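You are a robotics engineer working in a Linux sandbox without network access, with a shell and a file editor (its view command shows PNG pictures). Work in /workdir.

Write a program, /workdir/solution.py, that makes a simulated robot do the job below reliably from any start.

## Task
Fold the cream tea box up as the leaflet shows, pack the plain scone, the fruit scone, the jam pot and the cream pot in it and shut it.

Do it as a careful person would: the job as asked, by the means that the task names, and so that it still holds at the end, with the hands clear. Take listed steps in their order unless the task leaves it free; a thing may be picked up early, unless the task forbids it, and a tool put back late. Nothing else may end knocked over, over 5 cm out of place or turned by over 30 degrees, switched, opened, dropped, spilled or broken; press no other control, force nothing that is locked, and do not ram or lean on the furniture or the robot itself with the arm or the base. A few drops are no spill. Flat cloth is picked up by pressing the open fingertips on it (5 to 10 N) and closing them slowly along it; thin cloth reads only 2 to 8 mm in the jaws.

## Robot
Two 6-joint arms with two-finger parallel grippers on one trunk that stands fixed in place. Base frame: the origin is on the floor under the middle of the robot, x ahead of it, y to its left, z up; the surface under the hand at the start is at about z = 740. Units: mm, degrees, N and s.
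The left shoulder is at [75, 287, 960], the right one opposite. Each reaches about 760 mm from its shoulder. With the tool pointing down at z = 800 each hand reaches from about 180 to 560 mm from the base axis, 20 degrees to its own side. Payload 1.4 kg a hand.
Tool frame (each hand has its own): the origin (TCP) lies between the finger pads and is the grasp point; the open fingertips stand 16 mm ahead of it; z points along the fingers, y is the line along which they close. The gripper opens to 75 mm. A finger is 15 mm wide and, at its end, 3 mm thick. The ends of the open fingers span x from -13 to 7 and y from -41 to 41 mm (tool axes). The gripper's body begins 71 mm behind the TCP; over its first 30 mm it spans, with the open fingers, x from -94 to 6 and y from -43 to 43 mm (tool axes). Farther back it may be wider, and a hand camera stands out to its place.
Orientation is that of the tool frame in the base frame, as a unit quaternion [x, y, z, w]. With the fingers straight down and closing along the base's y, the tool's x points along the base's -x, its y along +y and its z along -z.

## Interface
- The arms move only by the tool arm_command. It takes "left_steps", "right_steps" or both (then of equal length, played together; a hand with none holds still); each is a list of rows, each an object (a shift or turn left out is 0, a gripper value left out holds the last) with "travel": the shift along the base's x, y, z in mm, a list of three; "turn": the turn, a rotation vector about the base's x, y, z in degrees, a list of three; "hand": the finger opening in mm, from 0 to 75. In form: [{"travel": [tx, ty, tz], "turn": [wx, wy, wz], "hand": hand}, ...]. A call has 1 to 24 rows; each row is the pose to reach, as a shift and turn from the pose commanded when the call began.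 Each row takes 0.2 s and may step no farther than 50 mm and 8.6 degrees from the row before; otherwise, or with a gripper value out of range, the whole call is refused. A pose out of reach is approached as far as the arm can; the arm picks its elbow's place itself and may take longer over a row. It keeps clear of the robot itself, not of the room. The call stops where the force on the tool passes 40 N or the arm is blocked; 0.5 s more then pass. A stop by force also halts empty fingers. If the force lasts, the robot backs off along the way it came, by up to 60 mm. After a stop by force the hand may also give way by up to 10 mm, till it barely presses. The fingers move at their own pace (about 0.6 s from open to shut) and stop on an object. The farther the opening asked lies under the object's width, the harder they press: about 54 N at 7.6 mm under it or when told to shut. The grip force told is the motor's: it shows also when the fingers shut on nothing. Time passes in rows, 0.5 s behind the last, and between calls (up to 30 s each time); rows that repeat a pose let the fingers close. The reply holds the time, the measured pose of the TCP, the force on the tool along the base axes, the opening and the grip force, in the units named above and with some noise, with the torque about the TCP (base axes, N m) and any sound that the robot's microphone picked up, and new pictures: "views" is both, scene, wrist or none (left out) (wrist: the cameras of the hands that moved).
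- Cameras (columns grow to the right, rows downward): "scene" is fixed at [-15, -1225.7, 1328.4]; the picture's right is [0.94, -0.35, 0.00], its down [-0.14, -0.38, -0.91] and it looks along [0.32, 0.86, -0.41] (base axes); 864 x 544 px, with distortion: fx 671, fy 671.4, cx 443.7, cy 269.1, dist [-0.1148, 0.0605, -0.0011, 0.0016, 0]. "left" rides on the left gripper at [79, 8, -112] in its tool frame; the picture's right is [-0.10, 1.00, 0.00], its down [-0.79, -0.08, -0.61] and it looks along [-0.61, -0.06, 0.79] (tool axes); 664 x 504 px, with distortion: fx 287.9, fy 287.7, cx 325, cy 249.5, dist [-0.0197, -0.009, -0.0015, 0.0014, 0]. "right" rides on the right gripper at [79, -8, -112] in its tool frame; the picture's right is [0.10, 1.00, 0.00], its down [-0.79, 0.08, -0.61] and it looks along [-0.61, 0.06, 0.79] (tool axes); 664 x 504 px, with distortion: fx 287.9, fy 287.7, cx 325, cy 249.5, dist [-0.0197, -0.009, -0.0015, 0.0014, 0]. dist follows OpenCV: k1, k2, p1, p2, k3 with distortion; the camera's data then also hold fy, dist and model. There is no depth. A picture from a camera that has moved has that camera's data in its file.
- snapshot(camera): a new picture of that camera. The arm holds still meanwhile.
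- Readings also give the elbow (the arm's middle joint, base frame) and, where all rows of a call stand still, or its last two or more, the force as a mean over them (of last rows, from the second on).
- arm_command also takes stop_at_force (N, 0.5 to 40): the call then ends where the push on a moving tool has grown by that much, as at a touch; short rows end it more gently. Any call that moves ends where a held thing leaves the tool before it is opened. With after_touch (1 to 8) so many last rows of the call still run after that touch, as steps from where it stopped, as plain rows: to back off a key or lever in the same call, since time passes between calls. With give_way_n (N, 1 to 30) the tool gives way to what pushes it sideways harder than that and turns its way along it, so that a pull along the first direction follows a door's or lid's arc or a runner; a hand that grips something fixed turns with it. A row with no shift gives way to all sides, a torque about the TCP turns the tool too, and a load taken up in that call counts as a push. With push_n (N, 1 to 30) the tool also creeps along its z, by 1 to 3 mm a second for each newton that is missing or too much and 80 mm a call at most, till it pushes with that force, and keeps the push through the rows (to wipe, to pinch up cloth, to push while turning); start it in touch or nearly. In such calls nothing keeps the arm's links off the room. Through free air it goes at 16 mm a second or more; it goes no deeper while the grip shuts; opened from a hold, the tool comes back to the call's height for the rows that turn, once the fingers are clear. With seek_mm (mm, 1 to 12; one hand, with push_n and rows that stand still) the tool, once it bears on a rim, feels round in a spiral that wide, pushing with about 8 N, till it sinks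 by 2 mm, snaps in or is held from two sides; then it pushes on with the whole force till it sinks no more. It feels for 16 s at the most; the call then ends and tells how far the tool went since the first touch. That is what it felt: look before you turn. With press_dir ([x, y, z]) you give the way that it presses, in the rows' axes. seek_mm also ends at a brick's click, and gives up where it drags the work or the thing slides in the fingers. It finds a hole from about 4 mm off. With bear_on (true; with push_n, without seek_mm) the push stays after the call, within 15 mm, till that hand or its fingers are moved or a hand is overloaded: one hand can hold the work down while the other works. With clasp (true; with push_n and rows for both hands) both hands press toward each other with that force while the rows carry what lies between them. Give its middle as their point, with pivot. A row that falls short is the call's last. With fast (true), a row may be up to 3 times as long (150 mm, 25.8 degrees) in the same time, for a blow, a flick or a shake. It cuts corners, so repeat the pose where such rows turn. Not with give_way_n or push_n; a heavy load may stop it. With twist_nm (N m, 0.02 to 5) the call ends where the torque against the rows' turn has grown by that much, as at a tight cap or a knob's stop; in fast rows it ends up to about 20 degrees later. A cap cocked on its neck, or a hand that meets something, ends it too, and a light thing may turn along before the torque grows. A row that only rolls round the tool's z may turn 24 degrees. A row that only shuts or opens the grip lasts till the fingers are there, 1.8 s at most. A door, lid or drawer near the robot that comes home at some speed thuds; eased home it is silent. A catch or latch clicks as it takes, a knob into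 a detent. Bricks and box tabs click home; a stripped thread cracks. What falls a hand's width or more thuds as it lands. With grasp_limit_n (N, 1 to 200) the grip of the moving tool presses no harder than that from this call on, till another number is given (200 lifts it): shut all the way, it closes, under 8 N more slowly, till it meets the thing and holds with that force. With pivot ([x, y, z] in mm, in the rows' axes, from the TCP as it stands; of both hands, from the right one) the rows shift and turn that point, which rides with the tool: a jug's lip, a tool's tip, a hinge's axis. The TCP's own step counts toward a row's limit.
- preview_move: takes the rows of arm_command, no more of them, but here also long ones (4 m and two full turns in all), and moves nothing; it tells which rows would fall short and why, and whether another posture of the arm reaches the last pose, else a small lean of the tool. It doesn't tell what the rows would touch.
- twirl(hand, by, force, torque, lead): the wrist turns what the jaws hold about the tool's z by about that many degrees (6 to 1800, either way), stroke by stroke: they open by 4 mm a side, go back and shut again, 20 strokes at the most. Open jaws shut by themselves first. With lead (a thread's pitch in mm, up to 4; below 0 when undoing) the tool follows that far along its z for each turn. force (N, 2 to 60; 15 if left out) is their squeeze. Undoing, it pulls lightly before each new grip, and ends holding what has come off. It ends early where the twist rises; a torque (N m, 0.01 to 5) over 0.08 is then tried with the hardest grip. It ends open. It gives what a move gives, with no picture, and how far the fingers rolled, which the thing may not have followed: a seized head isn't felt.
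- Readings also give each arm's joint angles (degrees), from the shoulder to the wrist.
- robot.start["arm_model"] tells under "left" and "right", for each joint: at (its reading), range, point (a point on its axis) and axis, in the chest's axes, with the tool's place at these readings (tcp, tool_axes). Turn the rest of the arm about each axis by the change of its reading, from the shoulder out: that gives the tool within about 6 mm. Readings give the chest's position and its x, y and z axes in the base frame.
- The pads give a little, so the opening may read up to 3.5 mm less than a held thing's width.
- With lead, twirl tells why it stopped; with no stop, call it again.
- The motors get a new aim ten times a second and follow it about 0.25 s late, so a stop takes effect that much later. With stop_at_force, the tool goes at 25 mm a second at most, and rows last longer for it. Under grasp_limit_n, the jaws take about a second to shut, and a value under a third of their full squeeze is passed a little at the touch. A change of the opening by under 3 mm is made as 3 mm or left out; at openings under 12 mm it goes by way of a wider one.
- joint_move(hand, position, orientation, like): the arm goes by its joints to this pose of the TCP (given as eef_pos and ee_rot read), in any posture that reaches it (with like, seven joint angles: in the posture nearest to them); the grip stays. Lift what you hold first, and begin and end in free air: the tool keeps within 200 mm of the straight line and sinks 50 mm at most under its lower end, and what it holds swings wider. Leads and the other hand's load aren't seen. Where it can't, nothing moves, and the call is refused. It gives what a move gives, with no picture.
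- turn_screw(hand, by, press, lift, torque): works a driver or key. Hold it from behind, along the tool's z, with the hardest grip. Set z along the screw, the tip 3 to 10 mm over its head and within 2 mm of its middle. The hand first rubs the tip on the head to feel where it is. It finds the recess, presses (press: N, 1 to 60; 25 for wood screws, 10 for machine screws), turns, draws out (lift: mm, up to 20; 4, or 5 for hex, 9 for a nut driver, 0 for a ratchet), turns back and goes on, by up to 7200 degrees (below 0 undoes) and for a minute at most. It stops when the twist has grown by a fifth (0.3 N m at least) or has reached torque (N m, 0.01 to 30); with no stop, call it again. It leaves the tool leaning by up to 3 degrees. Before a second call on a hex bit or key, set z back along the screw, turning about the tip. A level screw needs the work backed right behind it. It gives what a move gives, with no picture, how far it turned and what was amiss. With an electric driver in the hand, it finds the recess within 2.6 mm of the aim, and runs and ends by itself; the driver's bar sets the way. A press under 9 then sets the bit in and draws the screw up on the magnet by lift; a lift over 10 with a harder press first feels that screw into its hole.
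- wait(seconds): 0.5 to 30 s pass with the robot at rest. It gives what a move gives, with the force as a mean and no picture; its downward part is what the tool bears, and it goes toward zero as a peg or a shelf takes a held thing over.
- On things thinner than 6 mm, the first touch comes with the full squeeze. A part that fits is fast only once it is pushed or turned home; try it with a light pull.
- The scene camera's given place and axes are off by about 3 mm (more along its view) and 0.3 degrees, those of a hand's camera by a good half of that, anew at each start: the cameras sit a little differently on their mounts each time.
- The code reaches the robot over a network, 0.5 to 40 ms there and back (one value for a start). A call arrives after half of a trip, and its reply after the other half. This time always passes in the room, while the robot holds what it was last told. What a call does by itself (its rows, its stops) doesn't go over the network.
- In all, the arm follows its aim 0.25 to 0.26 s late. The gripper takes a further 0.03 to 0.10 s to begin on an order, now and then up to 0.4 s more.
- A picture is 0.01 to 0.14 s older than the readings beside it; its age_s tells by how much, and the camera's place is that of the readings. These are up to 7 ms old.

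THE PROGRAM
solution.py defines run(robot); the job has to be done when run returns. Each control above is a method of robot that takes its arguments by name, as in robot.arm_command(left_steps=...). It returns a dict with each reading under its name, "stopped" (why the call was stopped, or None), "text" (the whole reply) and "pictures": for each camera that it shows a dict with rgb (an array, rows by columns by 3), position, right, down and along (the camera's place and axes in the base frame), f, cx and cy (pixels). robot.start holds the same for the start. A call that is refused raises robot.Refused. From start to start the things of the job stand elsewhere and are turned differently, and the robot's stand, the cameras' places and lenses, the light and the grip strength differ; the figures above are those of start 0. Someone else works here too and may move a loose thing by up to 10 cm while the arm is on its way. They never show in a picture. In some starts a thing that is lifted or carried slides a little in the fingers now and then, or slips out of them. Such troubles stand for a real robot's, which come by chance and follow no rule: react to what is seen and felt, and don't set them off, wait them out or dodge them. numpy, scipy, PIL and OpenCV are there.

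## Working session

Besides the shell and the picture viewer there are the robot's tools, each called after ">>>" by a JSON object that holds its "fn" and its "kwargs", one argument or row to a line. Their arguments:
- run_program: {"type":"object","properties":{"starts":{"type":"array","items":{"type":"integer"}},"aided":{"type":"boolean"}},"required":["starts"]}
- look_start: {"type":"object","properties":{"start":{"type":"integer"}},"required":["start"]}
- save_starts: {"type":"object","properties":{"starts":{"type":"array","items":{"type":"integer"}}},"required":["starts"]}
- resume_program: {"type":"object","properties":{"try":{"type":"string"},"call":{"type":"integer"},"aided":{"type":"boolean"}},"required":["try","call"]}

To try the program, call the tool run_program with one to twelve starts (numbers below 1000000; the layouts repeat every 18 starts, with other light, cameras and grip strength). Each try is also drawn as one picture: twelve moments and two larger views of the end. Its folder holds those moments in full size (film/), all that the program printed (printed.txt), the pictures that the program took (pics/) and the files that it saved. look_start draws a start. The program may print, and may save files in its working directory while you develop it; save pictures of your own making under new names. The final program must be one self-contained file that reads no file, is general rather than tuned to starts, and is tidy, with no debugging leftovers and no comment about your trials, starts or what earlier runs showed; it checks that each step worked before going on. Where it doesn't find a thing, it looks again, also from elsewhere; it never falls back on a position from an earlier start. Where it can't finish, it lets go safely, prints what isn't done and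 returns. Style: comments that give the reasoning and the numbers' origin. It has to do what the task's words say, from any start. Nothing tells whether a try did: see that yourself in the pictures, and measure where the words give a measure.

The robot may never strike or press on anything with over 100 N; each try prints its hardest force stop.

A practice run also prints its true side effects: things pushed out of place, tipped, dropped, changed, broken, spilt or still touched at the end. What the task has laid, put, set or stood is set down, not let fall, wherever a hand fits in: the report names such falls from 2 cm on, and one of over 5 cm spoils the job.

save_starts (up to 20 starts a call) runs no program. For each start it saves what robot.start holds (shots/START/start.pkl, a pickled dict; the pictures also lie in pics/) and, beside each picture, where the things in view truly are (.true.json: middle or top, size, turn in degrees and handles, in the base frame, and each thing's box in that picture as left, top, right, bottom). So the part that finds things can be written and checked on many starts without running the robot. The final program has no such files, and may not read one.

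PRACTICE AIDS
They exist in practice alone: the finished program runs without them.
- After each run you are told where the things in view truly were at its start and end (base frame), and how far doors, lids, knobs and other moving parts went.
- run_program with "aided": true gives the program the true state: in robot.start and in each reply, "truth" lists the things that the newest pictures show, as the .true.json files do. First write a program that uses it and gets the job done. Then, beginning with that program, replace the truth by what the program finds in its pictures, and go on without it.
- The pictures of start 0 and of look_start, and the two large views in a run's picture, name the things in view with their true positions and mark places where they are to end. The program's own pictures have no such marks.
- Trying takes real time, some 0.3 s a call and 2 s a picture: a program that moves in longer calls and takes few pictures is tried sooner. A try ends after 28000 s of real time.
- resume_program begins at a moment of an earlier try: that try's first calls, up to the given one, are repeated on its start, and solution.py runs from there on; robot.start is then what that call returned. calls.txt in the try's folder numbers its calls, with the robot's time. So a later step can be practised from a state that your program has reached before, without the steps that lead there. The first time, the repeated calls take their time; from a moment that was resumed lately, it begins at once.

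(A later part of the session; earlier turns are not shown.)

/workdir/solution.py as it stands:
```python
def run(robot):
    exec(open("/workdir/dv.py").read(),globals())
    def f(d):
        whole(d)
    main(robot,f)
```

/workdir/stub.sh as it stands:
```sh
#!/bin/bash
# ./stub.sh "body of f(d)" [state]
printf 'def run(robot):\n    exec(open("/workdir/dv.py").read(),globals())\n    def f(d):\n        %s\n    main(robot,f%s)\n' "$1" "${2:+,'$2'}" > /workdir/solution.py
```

```bash
cd /workdir && cat src/e_job.py src/d_pack.py
```

```text
# ---------------------------------------------------------------- the job

class Job(Packer):
    """The leaflet's steps. Each is checked by sight or by sound, and repeated until it holds."""

    def work(self, what, done, act, *creases, tries=4):
        """Repeat act(attempt) until done(). The act gives the angles it should leave, as a start for the look."""
        for attempt in range(tries):
            if done():
                return
            try:
                self.angles.update(act(attempt) or {})
                self.troubled = False
            except (Trouble, self.robot.Refused) as trouble:
                print(f'{what}: {trouble}')
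                self.troubled = True
                self.retreat()
            self.inspect(*creases)
        if not done():
            raise Trouble(f'could not {what}')

    def take_stock(self):
        """Find the blank; in a second round, look at each loose crease anew, in case an earlier look was mistaken."""
        if not self.room:
            return self.survey()
        groups = [[side + part for part in (' side', ' front ear', ' back ear')] for side in SIDES.values()]
        groups += [['front wall', 'wall top', 'inner wall'], ['back wall', 'lid'], ['far wing'], ['near wing'], ['flap']]
        for group in groups:
            loose = [name for name in group if name not in self.sight.locked]
            if loose:
                self.inspect(*loose)

    def fold_sides(self):
        for s, hand in ((1, 'left'), (-1, 'right')):
            name, *ears = (SIDES[s] + part for part in (' side', ' front ear', ' back ear'))

            def act(attempt):
                start = self.angles[name]
                if start > 7:
                    # Past 136 degrees the ears meet the card and bend back, which takes 4.5 N more.
                    self.sweep(name, hand, (0, -55 * s), (84 * s, 60 * s), s * X, 43, 148 - 2 * s + 3 * (start > 70), 4.5)
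                    return {name: 86, **dict.fromkeys(ears, -12)}
                if s > 0:
                    self.peel()
                else:
                    self.tip('left', 1, 45, (-97, -50), (-84, 0), -X, 46)
                return {name: 15}

            # Once its ear is turned in, a side can only be nudged.
            self.work(f'raise the {name}', lambda: self.angles[name] > (82 if self.angles[ears[0]] < 45 else 65),
                      act, name, *ears, tries=7)

    def fold_ears(self, hand, end, order, angle):
        names = {s: f'{SIDES[s]} {end} ear' for s in order}

        def out():
            # A side that leans in shows that its ear has caught in a slot before it was creased.
            return [s for s in order if self.angles[names[s]] < 76 or self.angles[SIDES[s] + ' side'] > 93 and end == 'front']

        def act(attempt):
            # One ear at a time leaves more freedom for where the box lies.
            sides = out()[:1] if attempt else out()
            self.ears(hand, sides, angle + 2 * attempt)
            return {names[s]: 92 for s in sides}

        self.work(f'turn the {end} ears in', lambda: not out(), act, *names.values(), tries=5)

    def fold_front(self):
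        wall = 'front wall', 'wall top', 'inner wall'

        def start(attempt):
            self.tip('right', -1, -62, (5, 112), (0, 89), Y, 33 + 4 * attempt, lean=34)
            return {'front wall': 13}

        def roll(attempt):
            # A wall that stays up has its tabs at the mouths of their slots, and may need no more than a press.
            if attempt % 2 and self.angles['front wall'] > 85:
                self.seat()
            else:
                self.roll(self.angles['front wall'], self.angles['wall top'] + self.angles['inner wall'])
            return dict(zip(wall, (89, 81, 99) if self.clicks else (52, 53, 10)))

        def seat(attempt):
            self.seat()
            # The latched wall holds itself, the front ears and the sides square.
            square = {side + part: 90 for side in SIDES.values() for part in (' side', ' front ear')}
            square.update(zip(wall, (89, 88, 91)))
            self.sight.locked.update(square)
            return square

        if self.angles['front wall'] < 75:
            self.fold_ears('left', 'front', (-1, 1), 142)
            self.work('start the front wall', lambda: self.angles['front wall'] > 8, start, 'front wall')
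            # A side that leans out lifts the tip of its ear into the way of the inner wall.
            for s, side in SIDES.items():
                with contextlib.suppress(Trouble):
                    self.work(f'set the {side} side upright', lambda: self.angles[side + ' side'] > 85.5,
                              lambda attempt: self.nudge(s, 3 * attempt), side + ' side', tries=2)
        # Each of the two tabs clicks as it goes home.
        self.work('latch the front wall', lambda: self.clicks >= 2, roll, *wall, tries=6)
        self.work('seat the front wall', lambda: 'front wall' in self.sight.locked, seat)

    def lid_is_up(self):
        return self.angles['back wall'] + self.angles['lid'] > 13

    def fold_back_ears(self):
        if not self.lid_is_up():
            self.fold_ears('right', 'back', (1, -1), 146)

    def fold_back(self):
        def act(attempt):
            if self.lid_is_up():
                self.raise_wall()
                return {'back wall': 46, 'lid': 10}
            self.tip('left', -1, 42, (10, -116), (0, -89), -Y, 50, lean=42, away=42)
            return {'back wall': 18, 'lid': 0}

        # It springs back to about half, and stands only once the lid is shut.
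        self.work('raise the back wall', lambda: self.angles['back wall'] > 34, act, 'back wall', 'lid', tries=5)

    def fold_wings(self):
        for s, slants, least in ((-1, (12, 12, 22), 48), (1, (-10, 5, 50), 0)):
            name = SIDES[s] + ' wing'

            def act(attempt):
                self.bend(name, (102 * s, -279), s, slants, 154, least)
                return {name: 91}

            # Under 86 degrees a wing would land on top of the side wall.
            self.work(f'fold the {name}', lambda: self.angles[name] > 87 or not self.lid_is_open(), act,
                      name, 'back wall', 'lid', tries=5)

    def fold_flap(self):
        def act(attempt):
            self.bend('flap', (0, -324), 1, (-45,) * 3, 98)
            return {'flap': 58}

        self.work('fold the flap', lambda: self.angles['flap'] > 48 or not self.lid_is_open(), act,
                  'flap', 'back wall', 'lid', tries=5)

    def in_place(self, name, foot, within):
        return foot is not None and np.linalg.norm(self.box.local(foot)[:2] - FOOD[name].spot) < within

    def stow(self, name):
        foot, failures = None, 0
        for _ in range(6):
            try:
                if foot is None:
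                    self.fold_back()
                    self.moor()
                    foot = self.find(name)
                if self.in_place(name, foot, 12):
                    self.packed[name] = self.box.local(foot)
                    return
                self.carry(name, foot, failures)
                views = self.views()
                self.look(views)
                foot = self.glimpse(name, views[HANDS.index(FOOD[name].hand)])[0]
            except (Trouble, self.robot.Refused) as trouble:
                print(f'pack the {name}: {trouble}')
                foot, failures = None, failures + 1
                self.inspect('back wall', 'lid')
        raise Trouble(f'could not pack the {name}')

    def pack(self):
        def done():
            # All four are looked at once more; within 18 mm of its spot an item is clear of the wings and the flap.
            if self.packed and self.lid_is_open():
                view = self.view('left')
                self.packed = {name: spot for name, spot in self.packed.items()
                               if self.in_place(name, self.glimpse(name, view)[0], 18)}
            return len(self.packed) == len(FOOD)

        def act(attempt):
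            for name in FOOD:
                if name not in self.packed:
                    self.stow(name)

        self.work('pack the food', done, act, 'back wall', 'lid', tries=2)

    def shut(self):
        def act(attempt):
            self.fold_back()
            self.shut_lid()
            return {'back wall': 88, 'lid': 94, 'flap': 85}

        self.work('shut the lid', lambda: self.angles['back wall'] > 80 and self.angles['lid'] > 86, act, 'back wall', 'lid')

    def perform(self):
        steps = {'find the blank': self.take_stock, 'raise the sides': self.fold_sides, 'roll the front wall': self.fold_front,
                 'turn the back ears in': self.fold_back_ears, 'raise the back wall': self.fold_back,
                 'fold the wings': self.fold_wings, 'fold the flap': self.fold_flap,
                 'pack the food': self.pack, 'shut the lid': self.shut}
        # A step that already holds is passed over, so a second round takes up wherever something is amiss.
        for _ in range(2):
            left = list(steps)
            try:
                while left:
                    steps[left[0]]()
                    left.pop(0)
                return print('The box is folded, packed and shut.')
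            except (Trouble, self.robot.Refused) as trouble:
                print(f'{left[0]}: {trouble}')
                self.retreat()
        print('Not done:', ', '.join(left))


def run(robot):
    Job(robot).perform()


# ---------------------------------------------------------------- packing

class Packer(Folder):
    """Finds the food and sets it into the box. An item's place is the middle of its foot, in the base frame."""

    TRAY = 5        # height of a tray's floor
    GRIP = 21       # height of the grasp point over an item's foot, which leaves the fingertips 3 mm off the floor
    CARRY = 62      # height of a carried item's foot, 16 mm over the walls

    def __init__(self, robot):
        super().__init__(robot)
        self.packed = {}    # where each item stands, in the frame of the box

    def headroom(self, start, end):
        """The height at which a fingertip clears the card on the straight way between two places."""
        card, way = self.box.at(self.outline()), np.linspace(start, end, 20)
        near = np.linalg.norm(card[:, None, :2] - way[:, :2], axis=2).min(1) < 75
        return max(self.SAFE, card[near, 2].max(initial=0) + 22)

    def go(self, hand, pose):
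        self.travel({hand: pose}, **{hand: self.headroom(self.arms[hand].pose.p, pose.p)})

    def park(self, hand):
        """Take a hand out of the other's way, to where it looks at the box."""
        if SIGN[hand] * self.arms[hand].pose.p[1] < 280:
            self.go(hand, Pose((330, 290 * SIGN[hand], TABLE + 235), turn(Z, -15 * SIGN[hand]) @ DOWN, 75))

    def glimpse(self, name, view):
        """The item's place in a view (None if it doesn't show), and how well it matches."""
        height = FOOD[name].height
        taken = [self.box.at(spot) for other, spot in self.packed.items() if other != name]
        top, match = view.food(name, TABLE + CARD + height, taken)
        around = view.project(top + [40 * vec(*cos_sin(a), 0) - height * Z for a in range(0, 360, 15)])
        floor = TABLE + (self.TRAY if np.mean(view.sample(view.tint, around) > 2.1) > 0.2 else
                         CARD if np.abs(self.box.local(top)[:2]).max() < 84 else 0)
        return view.ground(view.project(top), floor + height) - height * Z if match > 0.45 else None, match

    def find(self, name):
        """Look the item's side of the table over, from near to far, then the box, then the other side."""
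        sightings = []
        for hand in FOOD[name].hand, OTHER[FOOD[name].hand]:
            self.park(OTHER[hand])
            for x, y, lean in (330, 390, 15), (370, 380, 30), (300, 330, 0), (320, 150, 5):
                place = vec(x, y * SIGN[hand], TABLE + 235)
                self.go(hand, Pose(place, self.facing(hand, place, lean), 75))
                sightings.append(self.glimpse(name, self.view(hand)))
                # The other kind of scone matches by 0.8 at the most.
                if sightings[-1][1] > (0.85 if 'scone' in name else 0.6):
                    break
            foot = max(sightings, key=lambda sighting: sighting[1])[0]
            if foot is not None:
                return foot
        raise Trouble(f'the {name} is not to be seen')

    def carriage(self, name, start, R):
        """Poses that take an item from just over its place to just over its spot, where the tool has the axes R."""
        end = self.place(FOOD[name].hand, vec(*FOOD[name].spot, self.CARRY + self.GRIP), R, np.zeros(3))
        way = [Pose((*start.p[:2], end.p[2]), start.R), end]
        high = self.headroom(start.p, end.p) + 12
        if high > self.SAFE + 25:
            # The item stays low until it is behind the raised lid, and crosses that where the arm reaches highest.
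            behind = Pose(self.box.at((0, self.outline()[:, 1].min() - 70, self.CARRY + self.GRIP)), end.R)
            way[1:1] = [behind] + [p.shifted(Z * (high - p.p[2])) for p in (behind, end)]
        return way

    def cramped(self, foot, R):
        """Whether open fingers with these axes would come down on a wall or on something that is packed."""
        tips = self.box.local([foot + k * 40 * R[:, 1] for k in (-1, 1)])[:, :2]
        return any(abs(np.abs(tip).max() - 84) < 11 or
                   any(np.linalg.norm(tip - spot[:2]) < 32 for spot in self.packed.values()) for tip in tips)

    def choices(self, name, foot):
        """Tool axes for taking the item and for setting it down, with one lean, that keep the whole way in reach."""
        hand = FOOD[name].hand
        arm, height = self.arms[hand], {hand: self.headroom(self.arms[hand].pose.p, foot)}
        # Near the shoulder a leaning hand meets the body, and far out an upright one falls short.
        best = np.interp(self.span(hand, foot), (250, 450), (3, 24))
        leans = sorted((0, 7, 15, 24, 32, 40), key=lambda lean: abs(lean - best))
        # In the box the jaws close across the diagonal, or, under the lid, nearly along the sides.
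        yaws = (-35, -55) if hand == 'left' else (10, 25)
        swings = sorted((0, 40, -40, 80, -80), key=lambda swing: self.cramped(foot, self.facing(hand, foot, 0, swing)))
        for swing, yaw, lean in itertools.product(swings, yaws, leans):
            taking, putting = self.facing(hand, foot, lean, swing), turn(Z, yaw) @ stance(hand, Y, 0, lean)
            way = [Pose(foot + (self.GRIP + z) * Z, taking) for z in (65, 0)]
            # A closer look may put the item somewhat nearer to the robot.
            way += [way[1].shifted(15 * unit(arm.points[0] * (1, 1, 0) - foot * (1, 1, 0)))]
            way += self.carriage(name, way[0], putting)
            way.append(way[-1].shifted(-self.CARRY * Z))
            if min(arm.solve(pose)[1] for pose in way) > 7 and self.route({hand: way}, height):
                yield taking, putting

    def aim_at(self, name, foot, failures):
        """Bring the open jaws down over the item, looking on the way, for it may be moved meanwhile."""
        hand = FOOD[name].hand
        for _ in range(4):
            # After each failure the hand tries another way of standing.
            choices = list(itertools.islice(self.choices(name, foot), failures + 1))
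            if not choices:
                raise Trouble(f'the {name} is out of reach')
            taking, putting = choices[-1]
            for height in 65, 38:
                pose = Pose(foot + (self.GRIP + height) * Z, taking, 75)
                self.go(hand, pose) if height > 50 else self.move({hand: pose}, rest=2)
                expected, foot = foot, self.glimpse(name, self.view(hand))[0]
                if foot is None:
                    raise Trouble(f'the {name} has gone')
                if np.linalg.norm(foot - expected) > 25:
                    break
            else:
                return Pose(foot + self.GRIP * Z, taking), putting
        raise Trouble(f'the {name} does not stay put')

    def take(self, name):
        """Close the jaws on the item; gives its width. Under a light squeeze they may arrive after the call has ended."""
        arm = self.arms[FOOD[name].hand]
        self.grip(arm.hand, 0, FOOD[name].squeeze)
        for _ in range(5):
            width = arm.width
            self.wait(0.7)
            if abs(arm.width - width) < 0.6:
                break
        return arm.width

    def holds(self, name):
        arm = self.arms[FOOD[name].hand]
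        return FOOD[name].radius < arm.width < 56 and arm.squeeze > 0.5

    def bear(self, name, poses, **options):
        """Move the hand that holds the item, and see that it still does."""
        self.move({FOOD[name].hand: poses}, carrying=True, **options)
        if not self.holds(name):
            raise Trouble(f'the {name} is not in the hand')

    def slid(self, name, view, width):
        """How far the item has slid down in the jaws, which took it at that width, by where its top shows."""
        arm, eye = self.arms[FOOD[name].hand], view.camera.p
        top = arm.pose.p + (FOOD[name].height - self.GRIP) * Z
        seen, match = view.food(name, top[2], near=top)
        # It slides straight down, so its top lies where the line of sight passes under the grasp point.
        ray = seen - eye
        shift = eye + ray * ((top - eye)[:2] @ ray[:2]) / (ray[:2] @ ray[:2]) - top
        if match > (0.3 if 'scone' in name else 0.5) and np.linalg.norm(shift[:2]) < 8 and -25 < shift[2] < 8:
            return max(0, 1 - shift[2])
        # A scone narrows toward its top, and the jaws follow.
        return 12 if arm.width < width - 1.5 else 0

    def set_down(self, name, pose, width):
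        """Set an item down with the tool at a pose, or as much higher as the item has slid."""
        hand = FOOD[name].hand
        self.bear(name, pose.shifted(30 * Z), step=14, rest=1)
        pose = pose.shifted(self.slid(name, self.view(hand), width) * Z)
        self.move({hand: pose.shifted(2 * Z)}, step=5, rest=2)
        self.grip(hand, width + 12)
        self.move({hand: [pose.shifted(35 * Z), pose.shifted(65 * Z).opened(75)]}, step=15, rest=2)

    def carry(self, name, foot, failures):
        """Take the item to its spot in the box. If that fails with the item in hand, it is put back."""
        hand = FOOD[name].hand
        self.park(OTHER[hand])
        grasp, putting = self.aim_at(name, foot, failures)
        self.move({hand: [grasp.shifted(34 * Z), grasp]}, step=8, rest=1)
        width = self.take(name)
        way = self.carriage(name, grasp, putting)
        try:
            self.bear(name, way[0], step=12, rest=1)
            drop = self.slid(name, self.view(hand), width)
            if drop > 14 and failures < 2:
                raise Trouble(f'the {name} has slid to the fingertips')
            self.bear(name, [pose.shifted(drop * Z) for pose in way[:2]], step=28, twist=6)
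            for pose in way[2:]:
                self.bear(name, pose.shifted(drop * Z), step=28, twist=6)
            self.wait(0.5)
            views = self.views()
            self.look(views)
            end, drop = self.carriage(name, grasp, putting)[-1], self.slid(name, views[HANDS.index(hand)], width)
            self.bear(name, [way[-1].shifted(drop * Z), end.shifted(drop * Z)])
            self.set_down(name, end.shifted((CARD - self.CARRY) * Z), width)
        except (Trouble, self.robot.Refused):
            self.put_back(name, way, grasp, width)
            raise

    def put_back(self, name, way, grasp, width):
        """Return an item that is still in the hand by the way it came; failing that, lower it until it touches."""
        hand, arm = FOOD[name].hand, self.arms[FOOD[name].hand]
        for _ in range(3):
            with contextlib.suppress(Trouble, self.robot.Refused):
                if self.holds(name):
                    back = min(range(len(way)), key=lambda i: np.linalg.norm(way[i].p - arm.pose.p))
                    self.bear(name, way[back::-1], step=20)
                    self.set_down(name, grasp, width)
        if self.holds(name):
            with contextlib.suppress(Trouble):
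                self.bear(name, Pose((*arm.pose.p[:2], TABLE + self.GRIP), arm.pose.R), step=5, stop_at_force=6)
        self.grip(hand, min(75, arm.width + 14))
```

```bash
cd /workdir && ./stub.sh "whole(d)" && cat st.py
```

```text
# summary of a batch: python3 st.py 094
import sys,glob,re
for f in sorted(glob.glob(f'/workdir/runs/{sys.argv[1]}_start*/log.txt')):
    L=[l.strip() for l in open(f)]; ops=[m[1].lower() for l in L for m in [re.match(r'\d+ \d+s ([A-Z_]+)\b',l)] if m]
    cnt={o:ops.count(o) for o in dict.fromkeys(ops)}; usual=dict(peel=1,sweep=2,tip=3,ears=2,roll=1,seat=1,bend=3,raise_wall=1,carry=4,shut_lid=1)
    odd=[l[:90] for l in L if re.match(r"[a-zN][a-z ]+: ",l) or ' FAILED' in l and 'inspect' not in l]
    n=f.split('start')[1].split('/')[0]
    print(n,f'L{int(n)%18}',' '.join(f'{o}{c}' for o,c in cnt.items() if usual.get(o)!=c),*odd,sep=' | ')
```

>>> {"fn": "run_program", "kwargs": {
  "starts": [224,225,226,227,228,229],
  "aided": true
}}

```text
start 224: the program ran to its end; ended at 812 s after 507 calls; force stops 0; side effects: none; picture: runs/113_start224/film.png
truly, at the start (base frame, mm): cream tea box middle [409.0, -40.0, 741.0], turned 176.0 degrees; plain scone middle [533.0, 341.0, 760.0], turned 171.0 degrees; cream tea box inside top [409.0, -42.0, 743.0], turned 176.0 degrees; fruit scone middle [622.0, 327.0, 760.0], turned -149.0 degrees; jam pot middle [615.0, -461.0, 760.0], turned 111.0 degrees; cream pot middle [531.0, -493.0, 759.0], turned 111.0 degrees; cream tea box right lid wing middle [299.0, -253.0, 741.0], turned to 0.0 degrees (shut 90.0, open 0.0); cream tea box lid middle [395.0, -256.0, 741.0], turned to -0.0 degrees (shut 90.0, open 0.0); cream tea box right back ear middle [297.0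, -143.0, 741.0], turned to 0.0 degrees (shut 90.0, open 0.0); cream tea box back wall middle [402.0, -151.0, 741.0], turned to -0.0 degrees (shut 90.0, open 0.0); cream tea box lid flap middle [389.0, -357.0, 741.0], turned to 0.0 degrees (shut 90.0, open 0.0); cream tea box left lid wing middle [491.0, -265.0, 741.0], turned to 0.0 degrees (shut 90.0, open 0.0); cream tea box left back ear middle [507.0, -157.0, 741.0], turned to 0.0 degrees (shut 90.0, open 0.0); cream tea box right side middle [304.0, -34.0, 741.0], turned to -0.0 degrees (shut 90.0, open 0.0); cream tea box left side middle [515.0, -47.0, 741.0], turned to 0.0 degrees (shut 90.0, open 0.0); scone tray middle [578.0, 334.0, 745.0], turned -99.0 degrees
truly, at the end (base frame, mm): cream tea box middle [382.0, 32.0, 741.0], turned -178.0 degrees; plain scone middle [533.0, 341.0, 760.0], turned 171.0 degrees; cream tea box inside top [382.0, 30.0, 743.0], turned -178.0 degrees; fruit scone middle [622.0, 327.0, 760.0], turned -149.0 degrees; jam pot middle [615.0, -461.0, 760.0], turned 111.0 degrees; cream pot middle [531.0, -493.0, 759.0], turned 111.0 degrees; cream tea box wall top middle [379.0, 118.0, 785.0], turned to 89.1 degrees (shut 90.0, open 0.0); cream tea box right side middle [298.0, 29.0, 763.0], turned to 89.4 degrees (shut 90.0, open 0.0); cream tea box lid middle [390.0, -184.0, 752.0], turned to -0.8 degrees (shut 90.0, open 0.0); cream tea box right lid wing middle [294.0, -190.0, 753.0], turned to 1.2 degrees (shut 90.0, open 0.0); cream tea box right front ear middle [322.0, 116.0, 763.0], turned to 89.5 degrees (shut 90.0, open 0.0); cream tea box inner wall middle [379.0, 114.0, 763.0], turned to 89.9 degrees (shut 90.0, open 0.0); cream tea box front wall middle [379.0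, 121.0, 763.0], turned to 89.3 degrees (shut 90.0, open 0.0); cream tea box lid flap middle [393.0, -285.0, 760.0], turned to 0.1 degrees (shut 90.0, open 0.0); cream tea box right back ear middle [325.0, -58.0, 763.0], turned to 84.7 degrees (shut 90.0, open 0.0); cream tea box left side middle [466.0, 35.0, 763.0], turned to 89.0 degrees (shut 90.0, open 0.0)
truly, parts that move: cream tea box right lid wing turns from 90 (shut) to 0 (open) degrees: 0 at the start, 0 to 4 on the way, 1.2 at the end; cream tea box lid turns from 90 (shut) to 0 (open) degrees: -0 at the start, -1.5 to 0.3 on the way, -0.8 at the end; cream tea box right back ear turns from 90 (shut) to 0 (open) degrees: 0 at the start, -43.7 to 143.7 on the way, 84.7 at the end; cream tea box back wall turns from 90 (shut) to 0 (open) degrees: -0 at the start, -0 to 48 on the way, 5.3 at the end; cream tea box lid flap turns from 90 (shut) to 0 (open) degrees: 0 at the start, 0 to 0.1 on the way, 0.1 at the end; cream tea box left lid wing turns from 90 (shut) to 0 (open) degrees: 0 at the start, 0 to 1.4 on the way, 1.2 at the end; cream tea box left back ear turns from 90 (shut) to 0 (open) degrees: 0 at the start, -27.9 to 160.6 on the way, 93.8 at the end; cream tea box right side turns from 90 (shut) to 0 (open) degrees: -0 at the start, -2 to 150.3 on the way, 89.4 at the end
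done

start 225: the program ran to its end; ended at 918 s after 514 calls; force stops 1, the hardest at 50 N; side effects: none; picture: runs/113_start225/film.png
truly, at the start (base frame, mm): cream tea box middle [409.0, 116.0, 741.0], turned 175.0 degrees; plain scone middle [465.0, 470.0, 760.0], turned 155.0 degrees; cream tea box inside top [409.0, 114.0, 743.0], turned 175.0 degrees; fruit scone middle [546.0, 432.0, 760.0], turned -165.0 degrees; jam pot middle [369.0, -310.0, 760.0], turned -121.0 degrees; cream pot middle [446.0, -356.0, 759.0], turned -121.0 degrees; cream tea box right lid wing middle [294.0, -94.0, 741.0], turned to 0.0 degrees (shut 90.0, open 0.0); cream tea box right back ear middle [294.0, 15.0, 741.0], turned to 0.0 degrees (shut 90.0, open 0.0); cream tea box lid middle [390.0, -100.0, 741.0], turned to 0.0 degrees (shut 90.0, open 0.0); cream tea box back wall middle [399.0, 5.0, 741.0], turned to -0.0 degrees (shut 90.0, open 0.0); cream tea box right side middle [304.0, 125.0, 741.0], turned to 0.0 degrees (shut 90.0, open 0.0); cream tea box lid flap middle [381.0, -201.0, 741.0], turned to 0.0 degrees (shut 90.0, open 0.0); cream tea box left lid wing middle [485.0, -111.0, 741.0], turned to 0.0 degrees (shut 90.0, open 0.0); cream tea box left back ear middle [504.0, -3.0, 741.0], turned to 0.0 degrees (shut 90.0, open 0.0); cream tea box right front ear middle [314.0, 237.0, 741.0], turned to -0.0 degrees (shut 90.0, open 0.0); cream tea box left side middle [514.0, 106.0, 741.0], turned to 0.0 degrees (shut 90.0, open 0.0)
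truly, at the end (base frame, mm): cream tea box middle [386.0, 39.0, 741.0], turned 176.0 degrees; cream tea box inside top [386.0, 37.0, 743.0], turned 176.0 degrees; cream tea box wall top middle [392.0, 124.0, 785.0], turned to 87.8 degrees (shut 90.0, open 0.0); cream tea box right side middle [302.0, 45.0, 763.0], turned to 89.6 degrees (shut 90.0, open 0.0); cream tea box right lid wing middle [306.0, 40.0, 765.0], turned to 90.0 degrees (shut 90.0, open 0.0); cream tea box lid middle [385.0, 32.0, 781.0], turned to 95.0 degrees (shut 90.0, open 0.0); cream tea box right back ear middle [320.0, -43.0, 763.0], turned to 89.3 degrees (shut 90.0, open 0.0); cream tea box inner wall middle [392.0, 121.0, 764.0], turned to 91.3 degrees (shut 90.0, open 0.0); cream tea box front wall middle [393.0, 128.0, 763.0], turned to 89.3 degrees (shut 90.0, open 0.0); cream tea box lid flap middle [392.0, 116.0, 761.0], turned to 84.5 degrees (shut 90.0, open 0.0); cream tea box back wall middle [379.0, -51.0, 763.0], turned to 87.2 degrees (shut 90.0, open 0.0); cream tea box left side middle [470.0, 32.0, 763.0], turned to 89.6 degrees (shut 90.0, open 0.0); preserves tray middle [407.0, -333.0, 745.0], turned -121.0 degrees; box leaflet middle [721.0, 72.0, 873.0], turned -96.0 degrees
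truly, parts that move: cream tea box right lid wing turns from 90 (shut) to 0 (open) degrees: 0 at the start, 0 to 151.3 on the way, 90 at the end; cream tea box right back ear turns from 90 (shut) to 0 (open) degrees: 0 at the start, -27.9 to 147.6 on the way, 89.3 at the end; cream tea box lid turns from 90 (shut) to 0 (open) degrees: 0 at the start, -2 to 95.1 on the way, 95 at the end; cream tea box back wall turns from 90 (shut) to 0 (open) degrees: -0 at the start, -0 to 90.9 on the way, 87.2 at the end; cream tea box right side turns from 90 (shut) to 0 (open) degrees: 0 at the start, -0.1 to 146.4 on the way, 89.6 at the end; cream tea box lid flap turns from 90 (shut) to 0 (open) degrees: 0 at the start, -4 to 121.6 on the way, 84.5 at the end; cream tea box left lid wing turns from 90 (shut) to 0 (open) degrees: 0 at the start, 0 to 151.9 on the way, 90.5 at the end; cream tea box left back ear turns from 90 (shut) to 0 (open) degrees: 0 at the start, -38.1 to 160 on the way, 89.3 at the end
done

start 226: the program ran to its end; ended at 899 s after 505 calls; force stops 0; side effects: none; picture: runs/113_start226/film.png
truly, at the start (base frame, mm): cream tea box middle [447.0, 31.0, 741.0], turned 159.0 degrees; plain scone middle [517.0, 343.0, 760.0], turned 10.0 degrees; cream tea box inside top [446.0, 30.0, 743.0], turned 159.0 degrees; fruit scone middle [428.0, 327.0, 760.0], turned 50.0 degrees; jam pot middle [393.0, -477.0, 760.0], turned -13.0 degrees; cream pot middle [413.0, -389.0, 759.0], turned -13.0 degrees; cream tea box right side middle [348.0, 70.0, 741.0], turned to 0.0 degrees (shut 90.0, open 0.0); cream tea box right front ear middle [390.0, 175.0, 741.0], turned to -0.0 degrees (shut 90.0, open 0.0); cream tea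 box right back ear middle [308.0, -33.0, 741.0], turned to 0.0 degrees (shut 90.0, open 0.0); cream tea box front wall middle [487.0, 134.0, 741.0], turned to -0.0 degrees (shut 90.0, open 0.0); cream tea box right lid wing middle [277.0, -138.0, 741.0], turned to 0.0 degrees (shut 90.0, open 0.0); cream tea box wall top middle [496.0, 157.0, 741.0], turned to 0.0 degrees (shut 90.0, open 0.0); cream tea box back wall middle [406.0, -72.0, 741.0], turned to -0.0 degrees (shut 90.0, open 0.0); cream tea box lid middle [368.0, -170.0, 741.0], turned to 0.0 degrees (shut 90.0, open 0.0); cream tea box inner wall middle [505.0, 180.0, 741.0], turned to 0.0 degrees (shut 90.0, open 0.0); cream tea box lid flap middle [331.0, -264.0, 741.0], turned to 0.0 degrees (shut 90.0, open 0.0)
truly, at the end (base frame, mm): cream tea box inside top [384.0, 50.0, 743.0], turned 174.0 degrees; cream tea box wall top middle [392.0, 137.0, 785.0], turned to 88.5 degrees (shut 90.0, open 0.0); cream tea box right side middle [300.0, 59.0, 763.0], turned to 89.6 degrees (shut 90.0, open 0.0); cream tea box right lid wing middle [304.0, 54.0, 765.0], turned to 89.5 degrees (shut 90.0, open 0.0); cream tea box lid middle [383.0, 44.0, 781.0], turned to 95.0 degrees (shut 90.0, open 0.0); cream tea box right back ear middle [316.0, -29.0, 763.0], turned to 89.3 degrees (shut 90.0, open 0.0); cream tea box inner wall middle [392.0, 133.0, 764.0], turned to 90.5 degrees (shut 90.0, open 0.0); cream tea box front wall middle [393.0, 140.0, 763.0], turned to 89.3 degrees (shut 90.0, open 0.0); cream tea box lid flap middle [391.0, 129.0, 761.0], turned to 84.6 degrees (shut 90.0, open 0.0); cream tea box back wall middle [375.0, -38.0, 763.0], turned to 87.2 degrees (shut 90.0, open 0.0); cream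 tea box left side middle [468.0, 43.0, 763.0], turned to 89.6 degrees (shut 90.0, open 0.0); scone tray middle [472.0, 335.0, 745.0], turned 100.0 degrees; preserves tray middle [403.0, -433.0, 745.0], turned -13.0 degrees; box leaflet middle [700.0, 15.0, 873.0], turned -91.0 degrees
truly, parts that move: cream tea box right side turns from 90 (shut) to 0 (open) degrees: 0 at the start, -0.1 to 147.1 on the way, 89.6 at the end; cream tea box right front ear turns from 90 (shut) to 0 (open) degrees: -0 at the start, -30.5 to 140.9 on the way, 89.5 at the end; cream tea box right back ear turns from 90 (shut) to 0 (open) degrees: 0 at the start, -30.5 to 154.5 on the way, 89.3 at the end; cream tea box front wall turns from 90 (shut) to 0 (open) degrees: -0 at the start, -0.1 to 90.5 on the way, 89.3 at the end; cream tea box right lid wing turns from 90 (shut) to 0 (open) degrees: 0 at the start, 0 to 150.4 on the way, 89.5 at the end; cream tea box wall top turns from 90 (shut) to 0 (open) degrees: 0 at the start, 0 to 97.7 on the way, 88.5 at the end; cream tea box back wall turns from 90 (shut) to 0 (open) degrees: -0 at the start, -0 to 90.7 on the way, 87.2 at the end; cream tea box lid turns from 90 (shut) to 0 (open) degrees: 0 at the start, -1.3 to 95 on the way, 95 at the end
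done

start 227: the program ran to its end; ended at 1070 s after 584 calls; force stops 0; side effects: none; picture: runs/113_start227/film.png
truly, at the start (base frame, mm): cream tea box middle [479.0, 52.0, 741.0], turned 150.0 degrees; plain scone middle [481.0, 409.0, 760.0], turned -23.0 degrees; cream tea box inside top [478.0, 51.0, 743.0], turned 150.0 degrees; fruit scone middle [398.0, 444.0, 760.0], turned 17.0 degrees; jam pot middle [559.0, -417.0, 760.0], turned -16.0 degrees; cream pot middle [585.0, -331.0, 759.0], turned -16.0 degrees; cream tea box right side middle [388.0, 106.0, 741.0], turned to 0.0 degrees (shut 90.0, open 0.0); cream tea box right front ear middle [445.0, 203.0, 741.0], turned to -0.0 degrees (shut 90.0, open 0.0); cream tea box right back ear middle [333.0, 10.0, 741.0], turned to 0.0 degrees (shut 90.0, open 0.0); cream tea box front wall middle [535.0, 148.0, 741.0], turned to -0.0 degrees (shut 90.0, open 0.0); cream tea box wall top middle [548.0, 169.0, 741.0], turned to 0.0 degrees (shut 90.0, open 0.0); cream tea box inner wall middle [560.0, 190.0, 741.0], turned to 0.0 degrees (shut 90.0, open 0.0); cream tea box back wall middle [423.0, -43.0, 741.0], turned to -0.0 degrees (shut 90.0, open 0.0); preserves tray middle [572.0, -374.0, 745.0], turned -16.0 degrees; scone tray middle [440.0, 427.0, 745.0], turned 67.0 degrees; cream tea box right lid wing middle [286.0, -88.0, 741.0], turned to 0.0 degrees (shut 90.0, open 0.0)
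truly, at the end (base frame, mm): cream tea box inside top [387.0, 42.0, 743.0], turned -179.0 degrees; cream tea box wall top middle [385.0, 130.0, 785.0], turned to 88.8 degrees (shut 90.0, open 0.0); cream tea box right side middle [303.0, 42.0, 763.0], turned to 89.8 degrees (shut 90.0, open 0.0); cream tea box right lid wing middle [307.0, 38.0, 765.0], turned to 89.7 degrees (shut 90.0, open 0.0); cream tea box lid middle [387.0, 37.0, 781.0], turned to 95.0 degrees (shut 90.0, open 0.0); cream tea box inner wall middle [385.0, 126.0, 763.0], turned to 90.2 degrees (shut 90.0, open 0.0); cream tea box front wall middle [385.0, 133.0, 763.0], turned to 89.3 degrees (shut 90.0, open 0.0); cream tea box lid flap middle [385.0, 122.0, 761.0], turned to 84.5 degrees (shut 90.0, open 0.0); cream tea box right back ear middle [329.0, -43.0, 763.0], turned to 89.3 degrees (shut 90.0, open 0.0); cream tea box back wall middle [389.0, -46.0, 763.0], turned to 87.2 degrees (shut 90.0, open 0.0); cream tea box left side middle [471.0, 46.0, 763.0], turned to 89.6 degrees (shut 90.0, open 0.0); scone tray middle [440.0, 427.0, 745.0], turned 67.0 degrees; preserves tray middle [572.0, -374.0, 745.0], turned -16.0 degrees
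truly, parts that move: cream tea box right side turns from 90 (shut) to 0 (open) degrees: 0 at the start, -2.2 to 146.4 on the way, 89.8 at the end; cream tea box right front ear turns from 90 (shut) to 0 (open) degrees: -0 at the start, -27.9 to 139.7 on the way, 89.5 at the end; cream tea box right back ear turns from 90 (shut) to 0 (open) degrees: 0 at the start, -27.9 to 148.1 on the way, 89.3 at the end; cream tea box front wall turns from 90 (shut) to 0 (open) degrees: -0 at the start, -0.1 to 90.4 on the way, 89.3 at the end; cream tea box wall top turns from 90 (shut) to 0 (open) degrees: 0 at the start, 0 to 97.7 on the way, 88.8 at the end; cream tea box inner wall turns from 90 (shut) to 0 (open) degrees: 0 at the start, 0 to 109.4 on the way, 90.2 at the end; cream tea box back wall turns from 90 (shut) to 0 (open) degrees: -0 at the start, -1.6 to 90.7 on the way, 87.2 at the end; cream tea box right lid wing turns from 90 (shut) to 0 (open) degrees: 0 at the start, 0 to 151.2 on the way, 89.7 at the end
done

start 228: the program ran to its end; ended at 855 s after 476 calls; force stops 0; side effects: none; picture: runs/113_start228/film.png
truly, at the start (base frame, mm): cream tea box middle [419.0, -43.0, 741.0], turned -178.0 degrees; plain scone middle [363.0, 320.0, 760.0], turned 107.0 degrees; cream tea box inside top [419.0, -44.0, 743.0], turned -178.0 degrees; fruit scone middle [390.0, 234.0, 760.0], turned 147.0 degrees; jam pot middle [436.0, -469.0, 760.0], turned -161.0 degrees; cream pot middle [466.0, -554.0, 759.0], turned -161.0 degrees; cream tea box right back ear middle [318.0, -156.0, 741.0], turned to 0.0 degrees (shut 90.0, open 0.0); cream tea box right front ear middle [310.0, 67.0, 741.0], turned to -0.0 degrees (shut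 90.0, open 0.0); cream tea box right lid wing middle [331.0, -265.0, 741.0], turned to 0.0 degrees (shut 90.0, open 0.0); cream tea box back wall middle [423.0, -153.0, 741.0], turned to -0.0 degrees (shut 90.0, open 0.0); cream tea box lid middle [427.0, -259.0, 741.0], turned to 0.0 degrees (shut 90.0, open 0.0); cream tea box right side middle [314.0, -46.0, 741.0], turned to 0.0 degrees (shut 90.0, open 0.0); cream tea box front wall middle [416.0, 68.0, 741.0], turned to -0.0 degrees (shut 90.0, open 0.0); cream tea box wall top middle [415.0, 93.0, 741.0], turned to 0.0 degrees (shut 90.0, open 0.0); cream tea box inner wall middle [414.0, 117.0, 741.0], turned to 0.0 degrees (shut 90.0, open 0.0); cream tea box lid flap middle [430.0, -360.0, 741.0], turned to 0.0 degrees (shut 90.0, open 0.0)
truly, at the end (base frame, mm): cream tea box middle [380.0, 39.0, 741.0], turned 175.0 degrees; cream tea box inside top [380.0, 37.0, 743.0], turned 175.0 degrees; cream tea box wall top middle [387.0, 124.0, 785.0], turned to 88.5 degrees (shut 90.0, open 0.0); cream tea box right side middle [296.0, 46.0, 763.0], turned to 89.8 degrees (shut 90.0, open 0.0); cream tea box right lid wing middle [300.0, 41.0, 765.0], turned to 90.0 degrees (shut 90.0, open 0.0); cream tea box lid middle [379.0, 32.0, 781.0], turned to 95.0 degrees (shut 90.0, open 0.0); cream tea box right back ear middle [313.0, -42.0, 763.0], turned to 89.3 degrees (shut 90.0, open 0.0); cream tea box inner wall middle [387.0, 121.0, 764.0], turned to 90.6 degrees (shut 90.0, open 0.0); cream tea box front wall middle [388.0, 128.0, 763.0], turned to 89.3 degrees (shut 90.0, open 0.0); cream tea box lid flap middle [387.0, 116.0, 761.0], turned to 84.6 degrees (shut 90.0, open 0.0); cream tea box back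 wall middle [372.0, -51.0, 763.0], turned to 87.2 degrees (shut 90.0, open 0.0); cream tea box left side middle [464.0, 32.0, 763.0], turned to 89.6 degrees (shut 90.0, open 0.0); scone tray middle [377.0, 277.0, 745.0], turned -163.0 degrees; box leaflet middle [664.0, -117.0, 873.0], turned -86.0 degrees
truly, parts that move: cream tea box right back ear turns from 90 (shut) to 0 (open) degrees: 0 at the start, -38.5 to 148.4 on the way, 89.3 at the end; cream tea box right front ear turns from 90 (shut) to 0 (open) degrees: -0 at the start, -38.5 to 143 on the way, 89.5 at the end; cream tea box right lid wing turns from 90 (shut) to 0 (open) degrees: 0 at the start, 0 to 151.1 on the way, 90 at the end; cream tea box back wall turns from 90 (shut) to 0 (open) degrees: -0 at the start, -0 to 91 on the way, 87.2 at the end; cream tea box lid turns from 90 (shut) to 0 (open) degrees: 0 at the start, -1.3 to 95 on the way, 95 at the end; cream tea box right side turns from 90 (shut) to 0 (open) degrees: 0 at the start, -0.1 to 148.9 on the way, 89.8 at the end; cream tea box front wall turns from 90 (shut) to 0 (open) degrees: -0 at the start, -0.1 to 90 on the way, 89.3 at the end; cream tea box wall top turns from 90 (shut) to 0 (open) degrees: 0 at the start, -0.3 to 97.5 on the way, 88.5 at the end
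done

start 229: the program ran to its end; ended at 838 s after 468 calls; force stops 0; side effects: none; picture: runs/113_start229/film.png
truly, at the start (base frame, mm): cream tea box middle [374.0, 17.0, 741.0], turned 174.0 degrees; plain scone middle [545.0, 281.0, 760.0], turned -9.0 degrees; cream tea box inside top [374.0, 15.0, 743.0], turned 174.0 degrees; fruit scone middle [456.0, 295.0, 760.0], turned 31.0 degrees; jam pot middle [455.0, -515.0, 760.0], turned 11.0 degrees; cream pot middle [438.0, -426.0, 759.0], turned 11.0 degrees; cream tea box lid middle [350.0, -198.0, 741.0], turned to 0.0 degrees (shut 90.0, open 0.0); cream tea box right lid wing middle [254.0, -190.0, 741.0], turned to 0.0 degrees (shut 90.0, open 0.0); cream tea box lid flap middle [339.0, -298.0, 741.0], turned to 0.0 degrees (shut 90.0, open 0.0); cream tea box left lid wing middle [445.0, -211.0, 741.0], turned to 0.0 degrees (shut 90.0, open 0.0); cream tea box back wall middle [362.0, -93.0, 741.0], turned to -0.0 degrees (shut 90.0, open 0.0); cream tea box right back ear middle [257.0, -81.0, 741.0], turned to 0.0 degrees (shut 90.0, open 0.0); cream tea box right side middle [269.0, 29.0, 741.0], turned to 0.0 degrees (shut 90.0, open 0.0); cream tea box left back ear middle [467.0, -104.0, 741.0], turned to 0.0 degrees (shut 90.0, open 0.0); cream tea box right front ear middle [281.0, 141.0, 741.0], turned to -0.0 degrees (shut 90.0, open 0.0); cream tea box front wall middle [386.0, 127.0, 741.0], turned to -0.0 degrees (shut 90.0, open 0.0)
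truly, at the end (base frame, mm): cream tea box inside top [385.0, 51.0, 743.0], turned -179.0 degrees; cream tea box wall top middle [383.0, 138.0, 785.0], turned to 89.0 degrees (shut 90.0, open 0.0); cream tea box right side middle [301.0, 51.0, 763.0], turned to 89.6 degrees (shut 90.0, open 0.0); cream tea box right lid wing middle [305.0, 46.0, 765.0], turned to 90.0 degrees (shut 90.0, open 0.0); cream tea box lid middle [385.0, 45.0, 781.0], turned to 95.0 degrees (shut 90.0, open 0.0); cream tea box inner wall middle [383.0, 134.0, 763.0], turned to 90.1 degrees (shut 90.0, open 0.0); cream tea box front wall middle [383.0, 142.0, 763.0], turned to 89.3 degrees (shut 90.0, open 0.0); cream tea box lid flap middle [383.0, 130.0, 761.0], turned to 84.5 degrees (shut 90.0, open 0.0); cream tea box right back ear middle [326.0, -35.0, 763.0], turned to 89.3 degrees (shut 90.0, open 0.0); cream tea box back wall middle [386.0, -38.0, 763.0], turned to 87.2 degrees (shut 90.0, open 0.0); cream tea box left side middle [469.0, 54.0, 763.0], turned to 89.6 degrees (shut 90.0, open 0.0); scone tray middle [501.0, 288.0, 745.0], turned 81.0 degrees; box leaflet middle [690.0, -36.0, 873.0], turned -89.0 degrees; preserves tray middle [447.0, -471.0, 745.0], turned 11.0 degrees
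truly, parts that move: cream tea box lid turns from 90 (shut) to 0 (open) degrees: 0 at the start, -0.8 to 95.1 on the way, 95 at the end; cream tea box right lid wing turns from 90 (shut) to 0 (open) degrees: 0 at the start, 0 to 151.4 on the way, 90 at the end; cream tea box lid flap turns from 90 (shut) to 0 (open) degrees: 0 at the start, -2.8 to 124.2 on the way, 84.5 at the end; cream tea box left lid wing turns from 90 (shut) to 0 (open) degrees: 0 at the start, 0 to 151.9 on the way, 90.5 at the end; cream tea box back wall turns from 90 (shut) to 0 (open) degrees: -0 at the start, -1.7 to 90.8 on the way, 87.2 at the end; cream tea box right back ear turns from 90 (shut) to 0 (open) degrees: 0 at the start, -26.2 to 149.6 on the way, 89.3 at the end; cream tea box right side turns from 90 (shut) to 0 (open) degrees: 0 at the start, 0 to 145.4 on the way, 89.6 at the end; cream tea box left back ear turns from 90 (shut) to 0 (open) degrees: 0 at the start, -27.9 to 158.9 on the way, 89.4 at the end
done
```

```bash
cd /workdir && python3 st.py 113 && python3 lg.py 113_start224 | tail -90
```

```text
224 | L8 | slide1 tip12 haul6 nudge1 | raise the back wall: the left hand could not get there | raise the back wall: the left hand could not get there | raise the back wall: the left hand could not get there | raise the back wall: the left hand could not get there | raise the back wall: the left hand could not get there | raise the back wall: could not raise the back wall | raise the back wall: the left hand could not get there | raise the back wall: the left hand could not get there | raise the back wall: the left hand could not get there | raise the back wall: the left hand could not get there | raise the back wall: the left hand could not get there | raise the back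 wall: could not raise the back wall | Not done: raise the back wall, fold the wings, fold the flap, pack the food, shut the lid
225 | L9 | slide2 tip4 nudge1 haul2 | raise the back wall: stopped in row 10 (left hand): the force on the tool passed its limit
226 | L10 | peel2 slide2 nudge1 haul1
227 | L11 | slide2 haul2 nudge1 seat2 bend6
228 | L12 | slide2 nudge1 haul1
229 | L13 | slide1 haul1 nudge1
12 survey (402,-45) -5.1 edge 303 [0.9 0 0.2] [-2.8 -1.6 3.3] | 12 PEEL | 12 SLIDE [386 26] | 23 i [90 81] (385,28) -0.3 | floor -1.4 | held LS=27 BW=8 | held LS=45 BW=13 | 50 i [90 87] (386,27) 0.1 LS=16/17 LBE=3/0 LW=5/1 | 50 SWEEP far side left 43 146 4 | 54 a [84 88] (386,27) -0.0 LW=2/1? | held LS=146 LFE=-28 LBE=-28 | 66 i [92 87] (385,27) 0.4 LS=87/87 LFE=-13/-13 LBE=-12/-13 | 66 TIP left 1 45 46 | 66 HAUL [425 20] 44 | 80 i [90 85] (425,18) -0.6 | 84 a [93 75] (425,19) -0.4 LBE=-14/-13? | held RS=46 BW=16 | 99 i [90 86] (426,18) -0.8 RS=19/18 LBE=-12/-13? | 99 SWEEP near side right 43 150 4 | 99 HAUL [386 26] 44 | 113 i [92 84] (387,26) -0.2 | 117 a [64 70] (387,27) -0.2 RS=16/18 | held RS=150 RFE=-44 RBE=-44 | 129 i [95 92] (390,27) 0.6 RS=89/89 RFE=-21/-21 RBE=-20/-21 | 129 EARS left [-1, 1] 142 | 133 a [91 58] (388,26) 0.8 RBE=-23/-21 | held RFE=140 | held LS=78 RFE=82 LFE=148 | 149 i [95 87] (388,26) 0.7 RS=86/86 LS=79/78? RFE=84/82 LFE=89/87 RBE=-19/-21 LW=5/1? | 149 TIP right -1 -62 33 | held FW=33 | 168 i [95 86] (388,29) 1.1 RS=89/89 FW=11/12 | 168 NUDGE 1 0 | 182 i [91 81] (389,29) 1.2 LS=88/87? | 182 ROLL 11 2 | 186 a [90 67] (389,29) 0.9 RBE=-23/-21 LBE=-14/-13 | ! 193 ['stopped in row 7 (left hand): the held thing left the tool | ! 196 ['stopped in row 1 (left hand): the held thing left the tool | ! 203 ['heard: click, click'] | 214 i [94 87] (388,29) 1.0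 RFE=83/90 RBE=-19/-21 FW=91/89 WT=56/80 IW=56/99 | 214 SEAT | 218 a [87 62] (388,29) 1.0 RFE=85/90 LBE=-12/-13 WT=66/80 IW=55/99 | 226 i [90 84] (388,29) 1.0 RFE=90/90 WT=88/89 IW=91/90 | 226 EARS right [1, -1] 146 | 230 a [88 78] box[389.7 30 ] 1.2 LW=2/1 | held LBE=161 | held RBE=144 LBE=95 | 246 i [90 86] (388,29) 1.0 RBE=85/85 LBE=95/95? | 246 TIP left -1 42 50 | ! 255 ['left OOR: row 18 (OTHER; 7.0 mm and 3.0 degrees)'] | 262 i [89 85] (388,28) 0.7 BW=8/10~ LW=6/1? | 262 TIP left -1 42 50 | 266 a [72 62] box[388.4 28 ] 0.7 LW=0/1 | ! 271 ['left OOR: row 18 (OTHER; 8.0 mm and 3.0 degrees)'] | 278 i [86 83] (387,27) 0.6 | 278 TIP left -1 42 50 | 282 a [73 59] (387,27) 0.6 LBE=92/94 | ! 287 ['left OOR: row 18 (OTHER; 7.0 mm and 3.0 degrees)'] | ! 288 ['right OOR: row 1 (OTHER; 10.0 mm and 3.0 degrees)'] | 296 i [91 88] (377,-4) -2.9 | 296 TIP left -1 42 50 | 296 HAUL [386 26] 44 | 300 a [92 88] (378,-4) -2.9 LW=4/1? | 310 i [93 84] (384,24) -0.3 | ! 319 ['stopped in row 16 (left hand): the held thing left the tool | ! 320 ['left OOR: row 7 (OTHER; 6.0 mm and 3.0 degrees)'] | 327 i [88 86] (384,24) -0.3 BW=6/5~ LID=-3/-1 | 327 TIP left -1 42 50 | ! 336 ['left OOR: row 18 (OTHER; 6.0 mm and 3.0 degrees)'] | ! 337 ['right OOR: row 1 (OTHER; 8.0 mm and 2.0 degrees)'] | 345 i [90 87] (375,-4) -3.3 BW=9/9 | 352 i [89 85] (375,-5) -3.4 | 356 i [89 86] (375,-5) -3.6 | 360 i [87 87] (375,-5) -3.7 | 364 i [89 86] (375,-5) -3.4 | 368 i [85 86] (375,-4) -3.5 RW=-4/1 | 372 i [88 83] (375,-5) -3.6 | 372 TIP left -1 42 50 | 372 HAUL [386 26] 44 | 376 a [89 84] (375,-4) -3.6 RW=-1/1 | 386 i [93 85] (383,26) 0.1 | ! 395 ['left OOR: row 18 (OTHER; 7.0 mm and 3.0 degrees)'] | ! 396 ['right OOR: row 1 (OTHER; 6.0 mm and 1.0 degrees)'] | 404 i [91 88] (374,-0) -1.9 | 404 TIP left -1 42 50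 | 404 HAUL [386 26] 44 | 418 i [89 86] (384,25) -0.2 | ! 427 ['left OOR: row 18 (OTHER; 8.0 mm and 3.0 degrees)'] | ! 428 ['right OOR: row 2 (OTHER; 8.0 mm and 2.0 degrees)'] | 436 i [92 85] (379,5) -3.2 | 436 TIP left -1 42 50 | 436 HAUL [386 26] 44 | 450 i [90 84] (383,25) -0.3 | ! 459 ['left OOR: row 18 (OTHER; 6.0 mm and 3.0 degrees)'] | 468 i [90 82] (380,24) -0.1 LID=1/-1 | 468 TIP left -1 42 50 | 472 a [82 61] (380,25) 0.0 LW=1/1 | ! 477 ['left OOR: row 18 (OTHER; 6.0 mm and 3.0 degrees)'] | 484 i [88 84] box[376.2 24 ] 0.3 | 484 TIP left -1 42 50 | ! 493 ['left OOR: row 18 (OTHER; 7.0 mm and 3.0 degrees)', 'stopped in row 18 (left hand): the held thing left the | ! 494 ['left OOR: row 2 (OTHER; 4.0 mm and 2.0 degrees)'] | 503 i [88 84] (375,26) 0.7 BW=7/5~ LID=-2/-1 | Not done: raise the back wall, fold the wings, fold the flap, pack the food, shut the lid | END (375,26) 0.7 RS=90/89 LS=90/89? RFE=90/90 LFE=90/90 RBE=84/85 LBE=94/94? FW=89/89 WT=88/89 IW=91/90 BW=7/5~ LID=-2/-1
```

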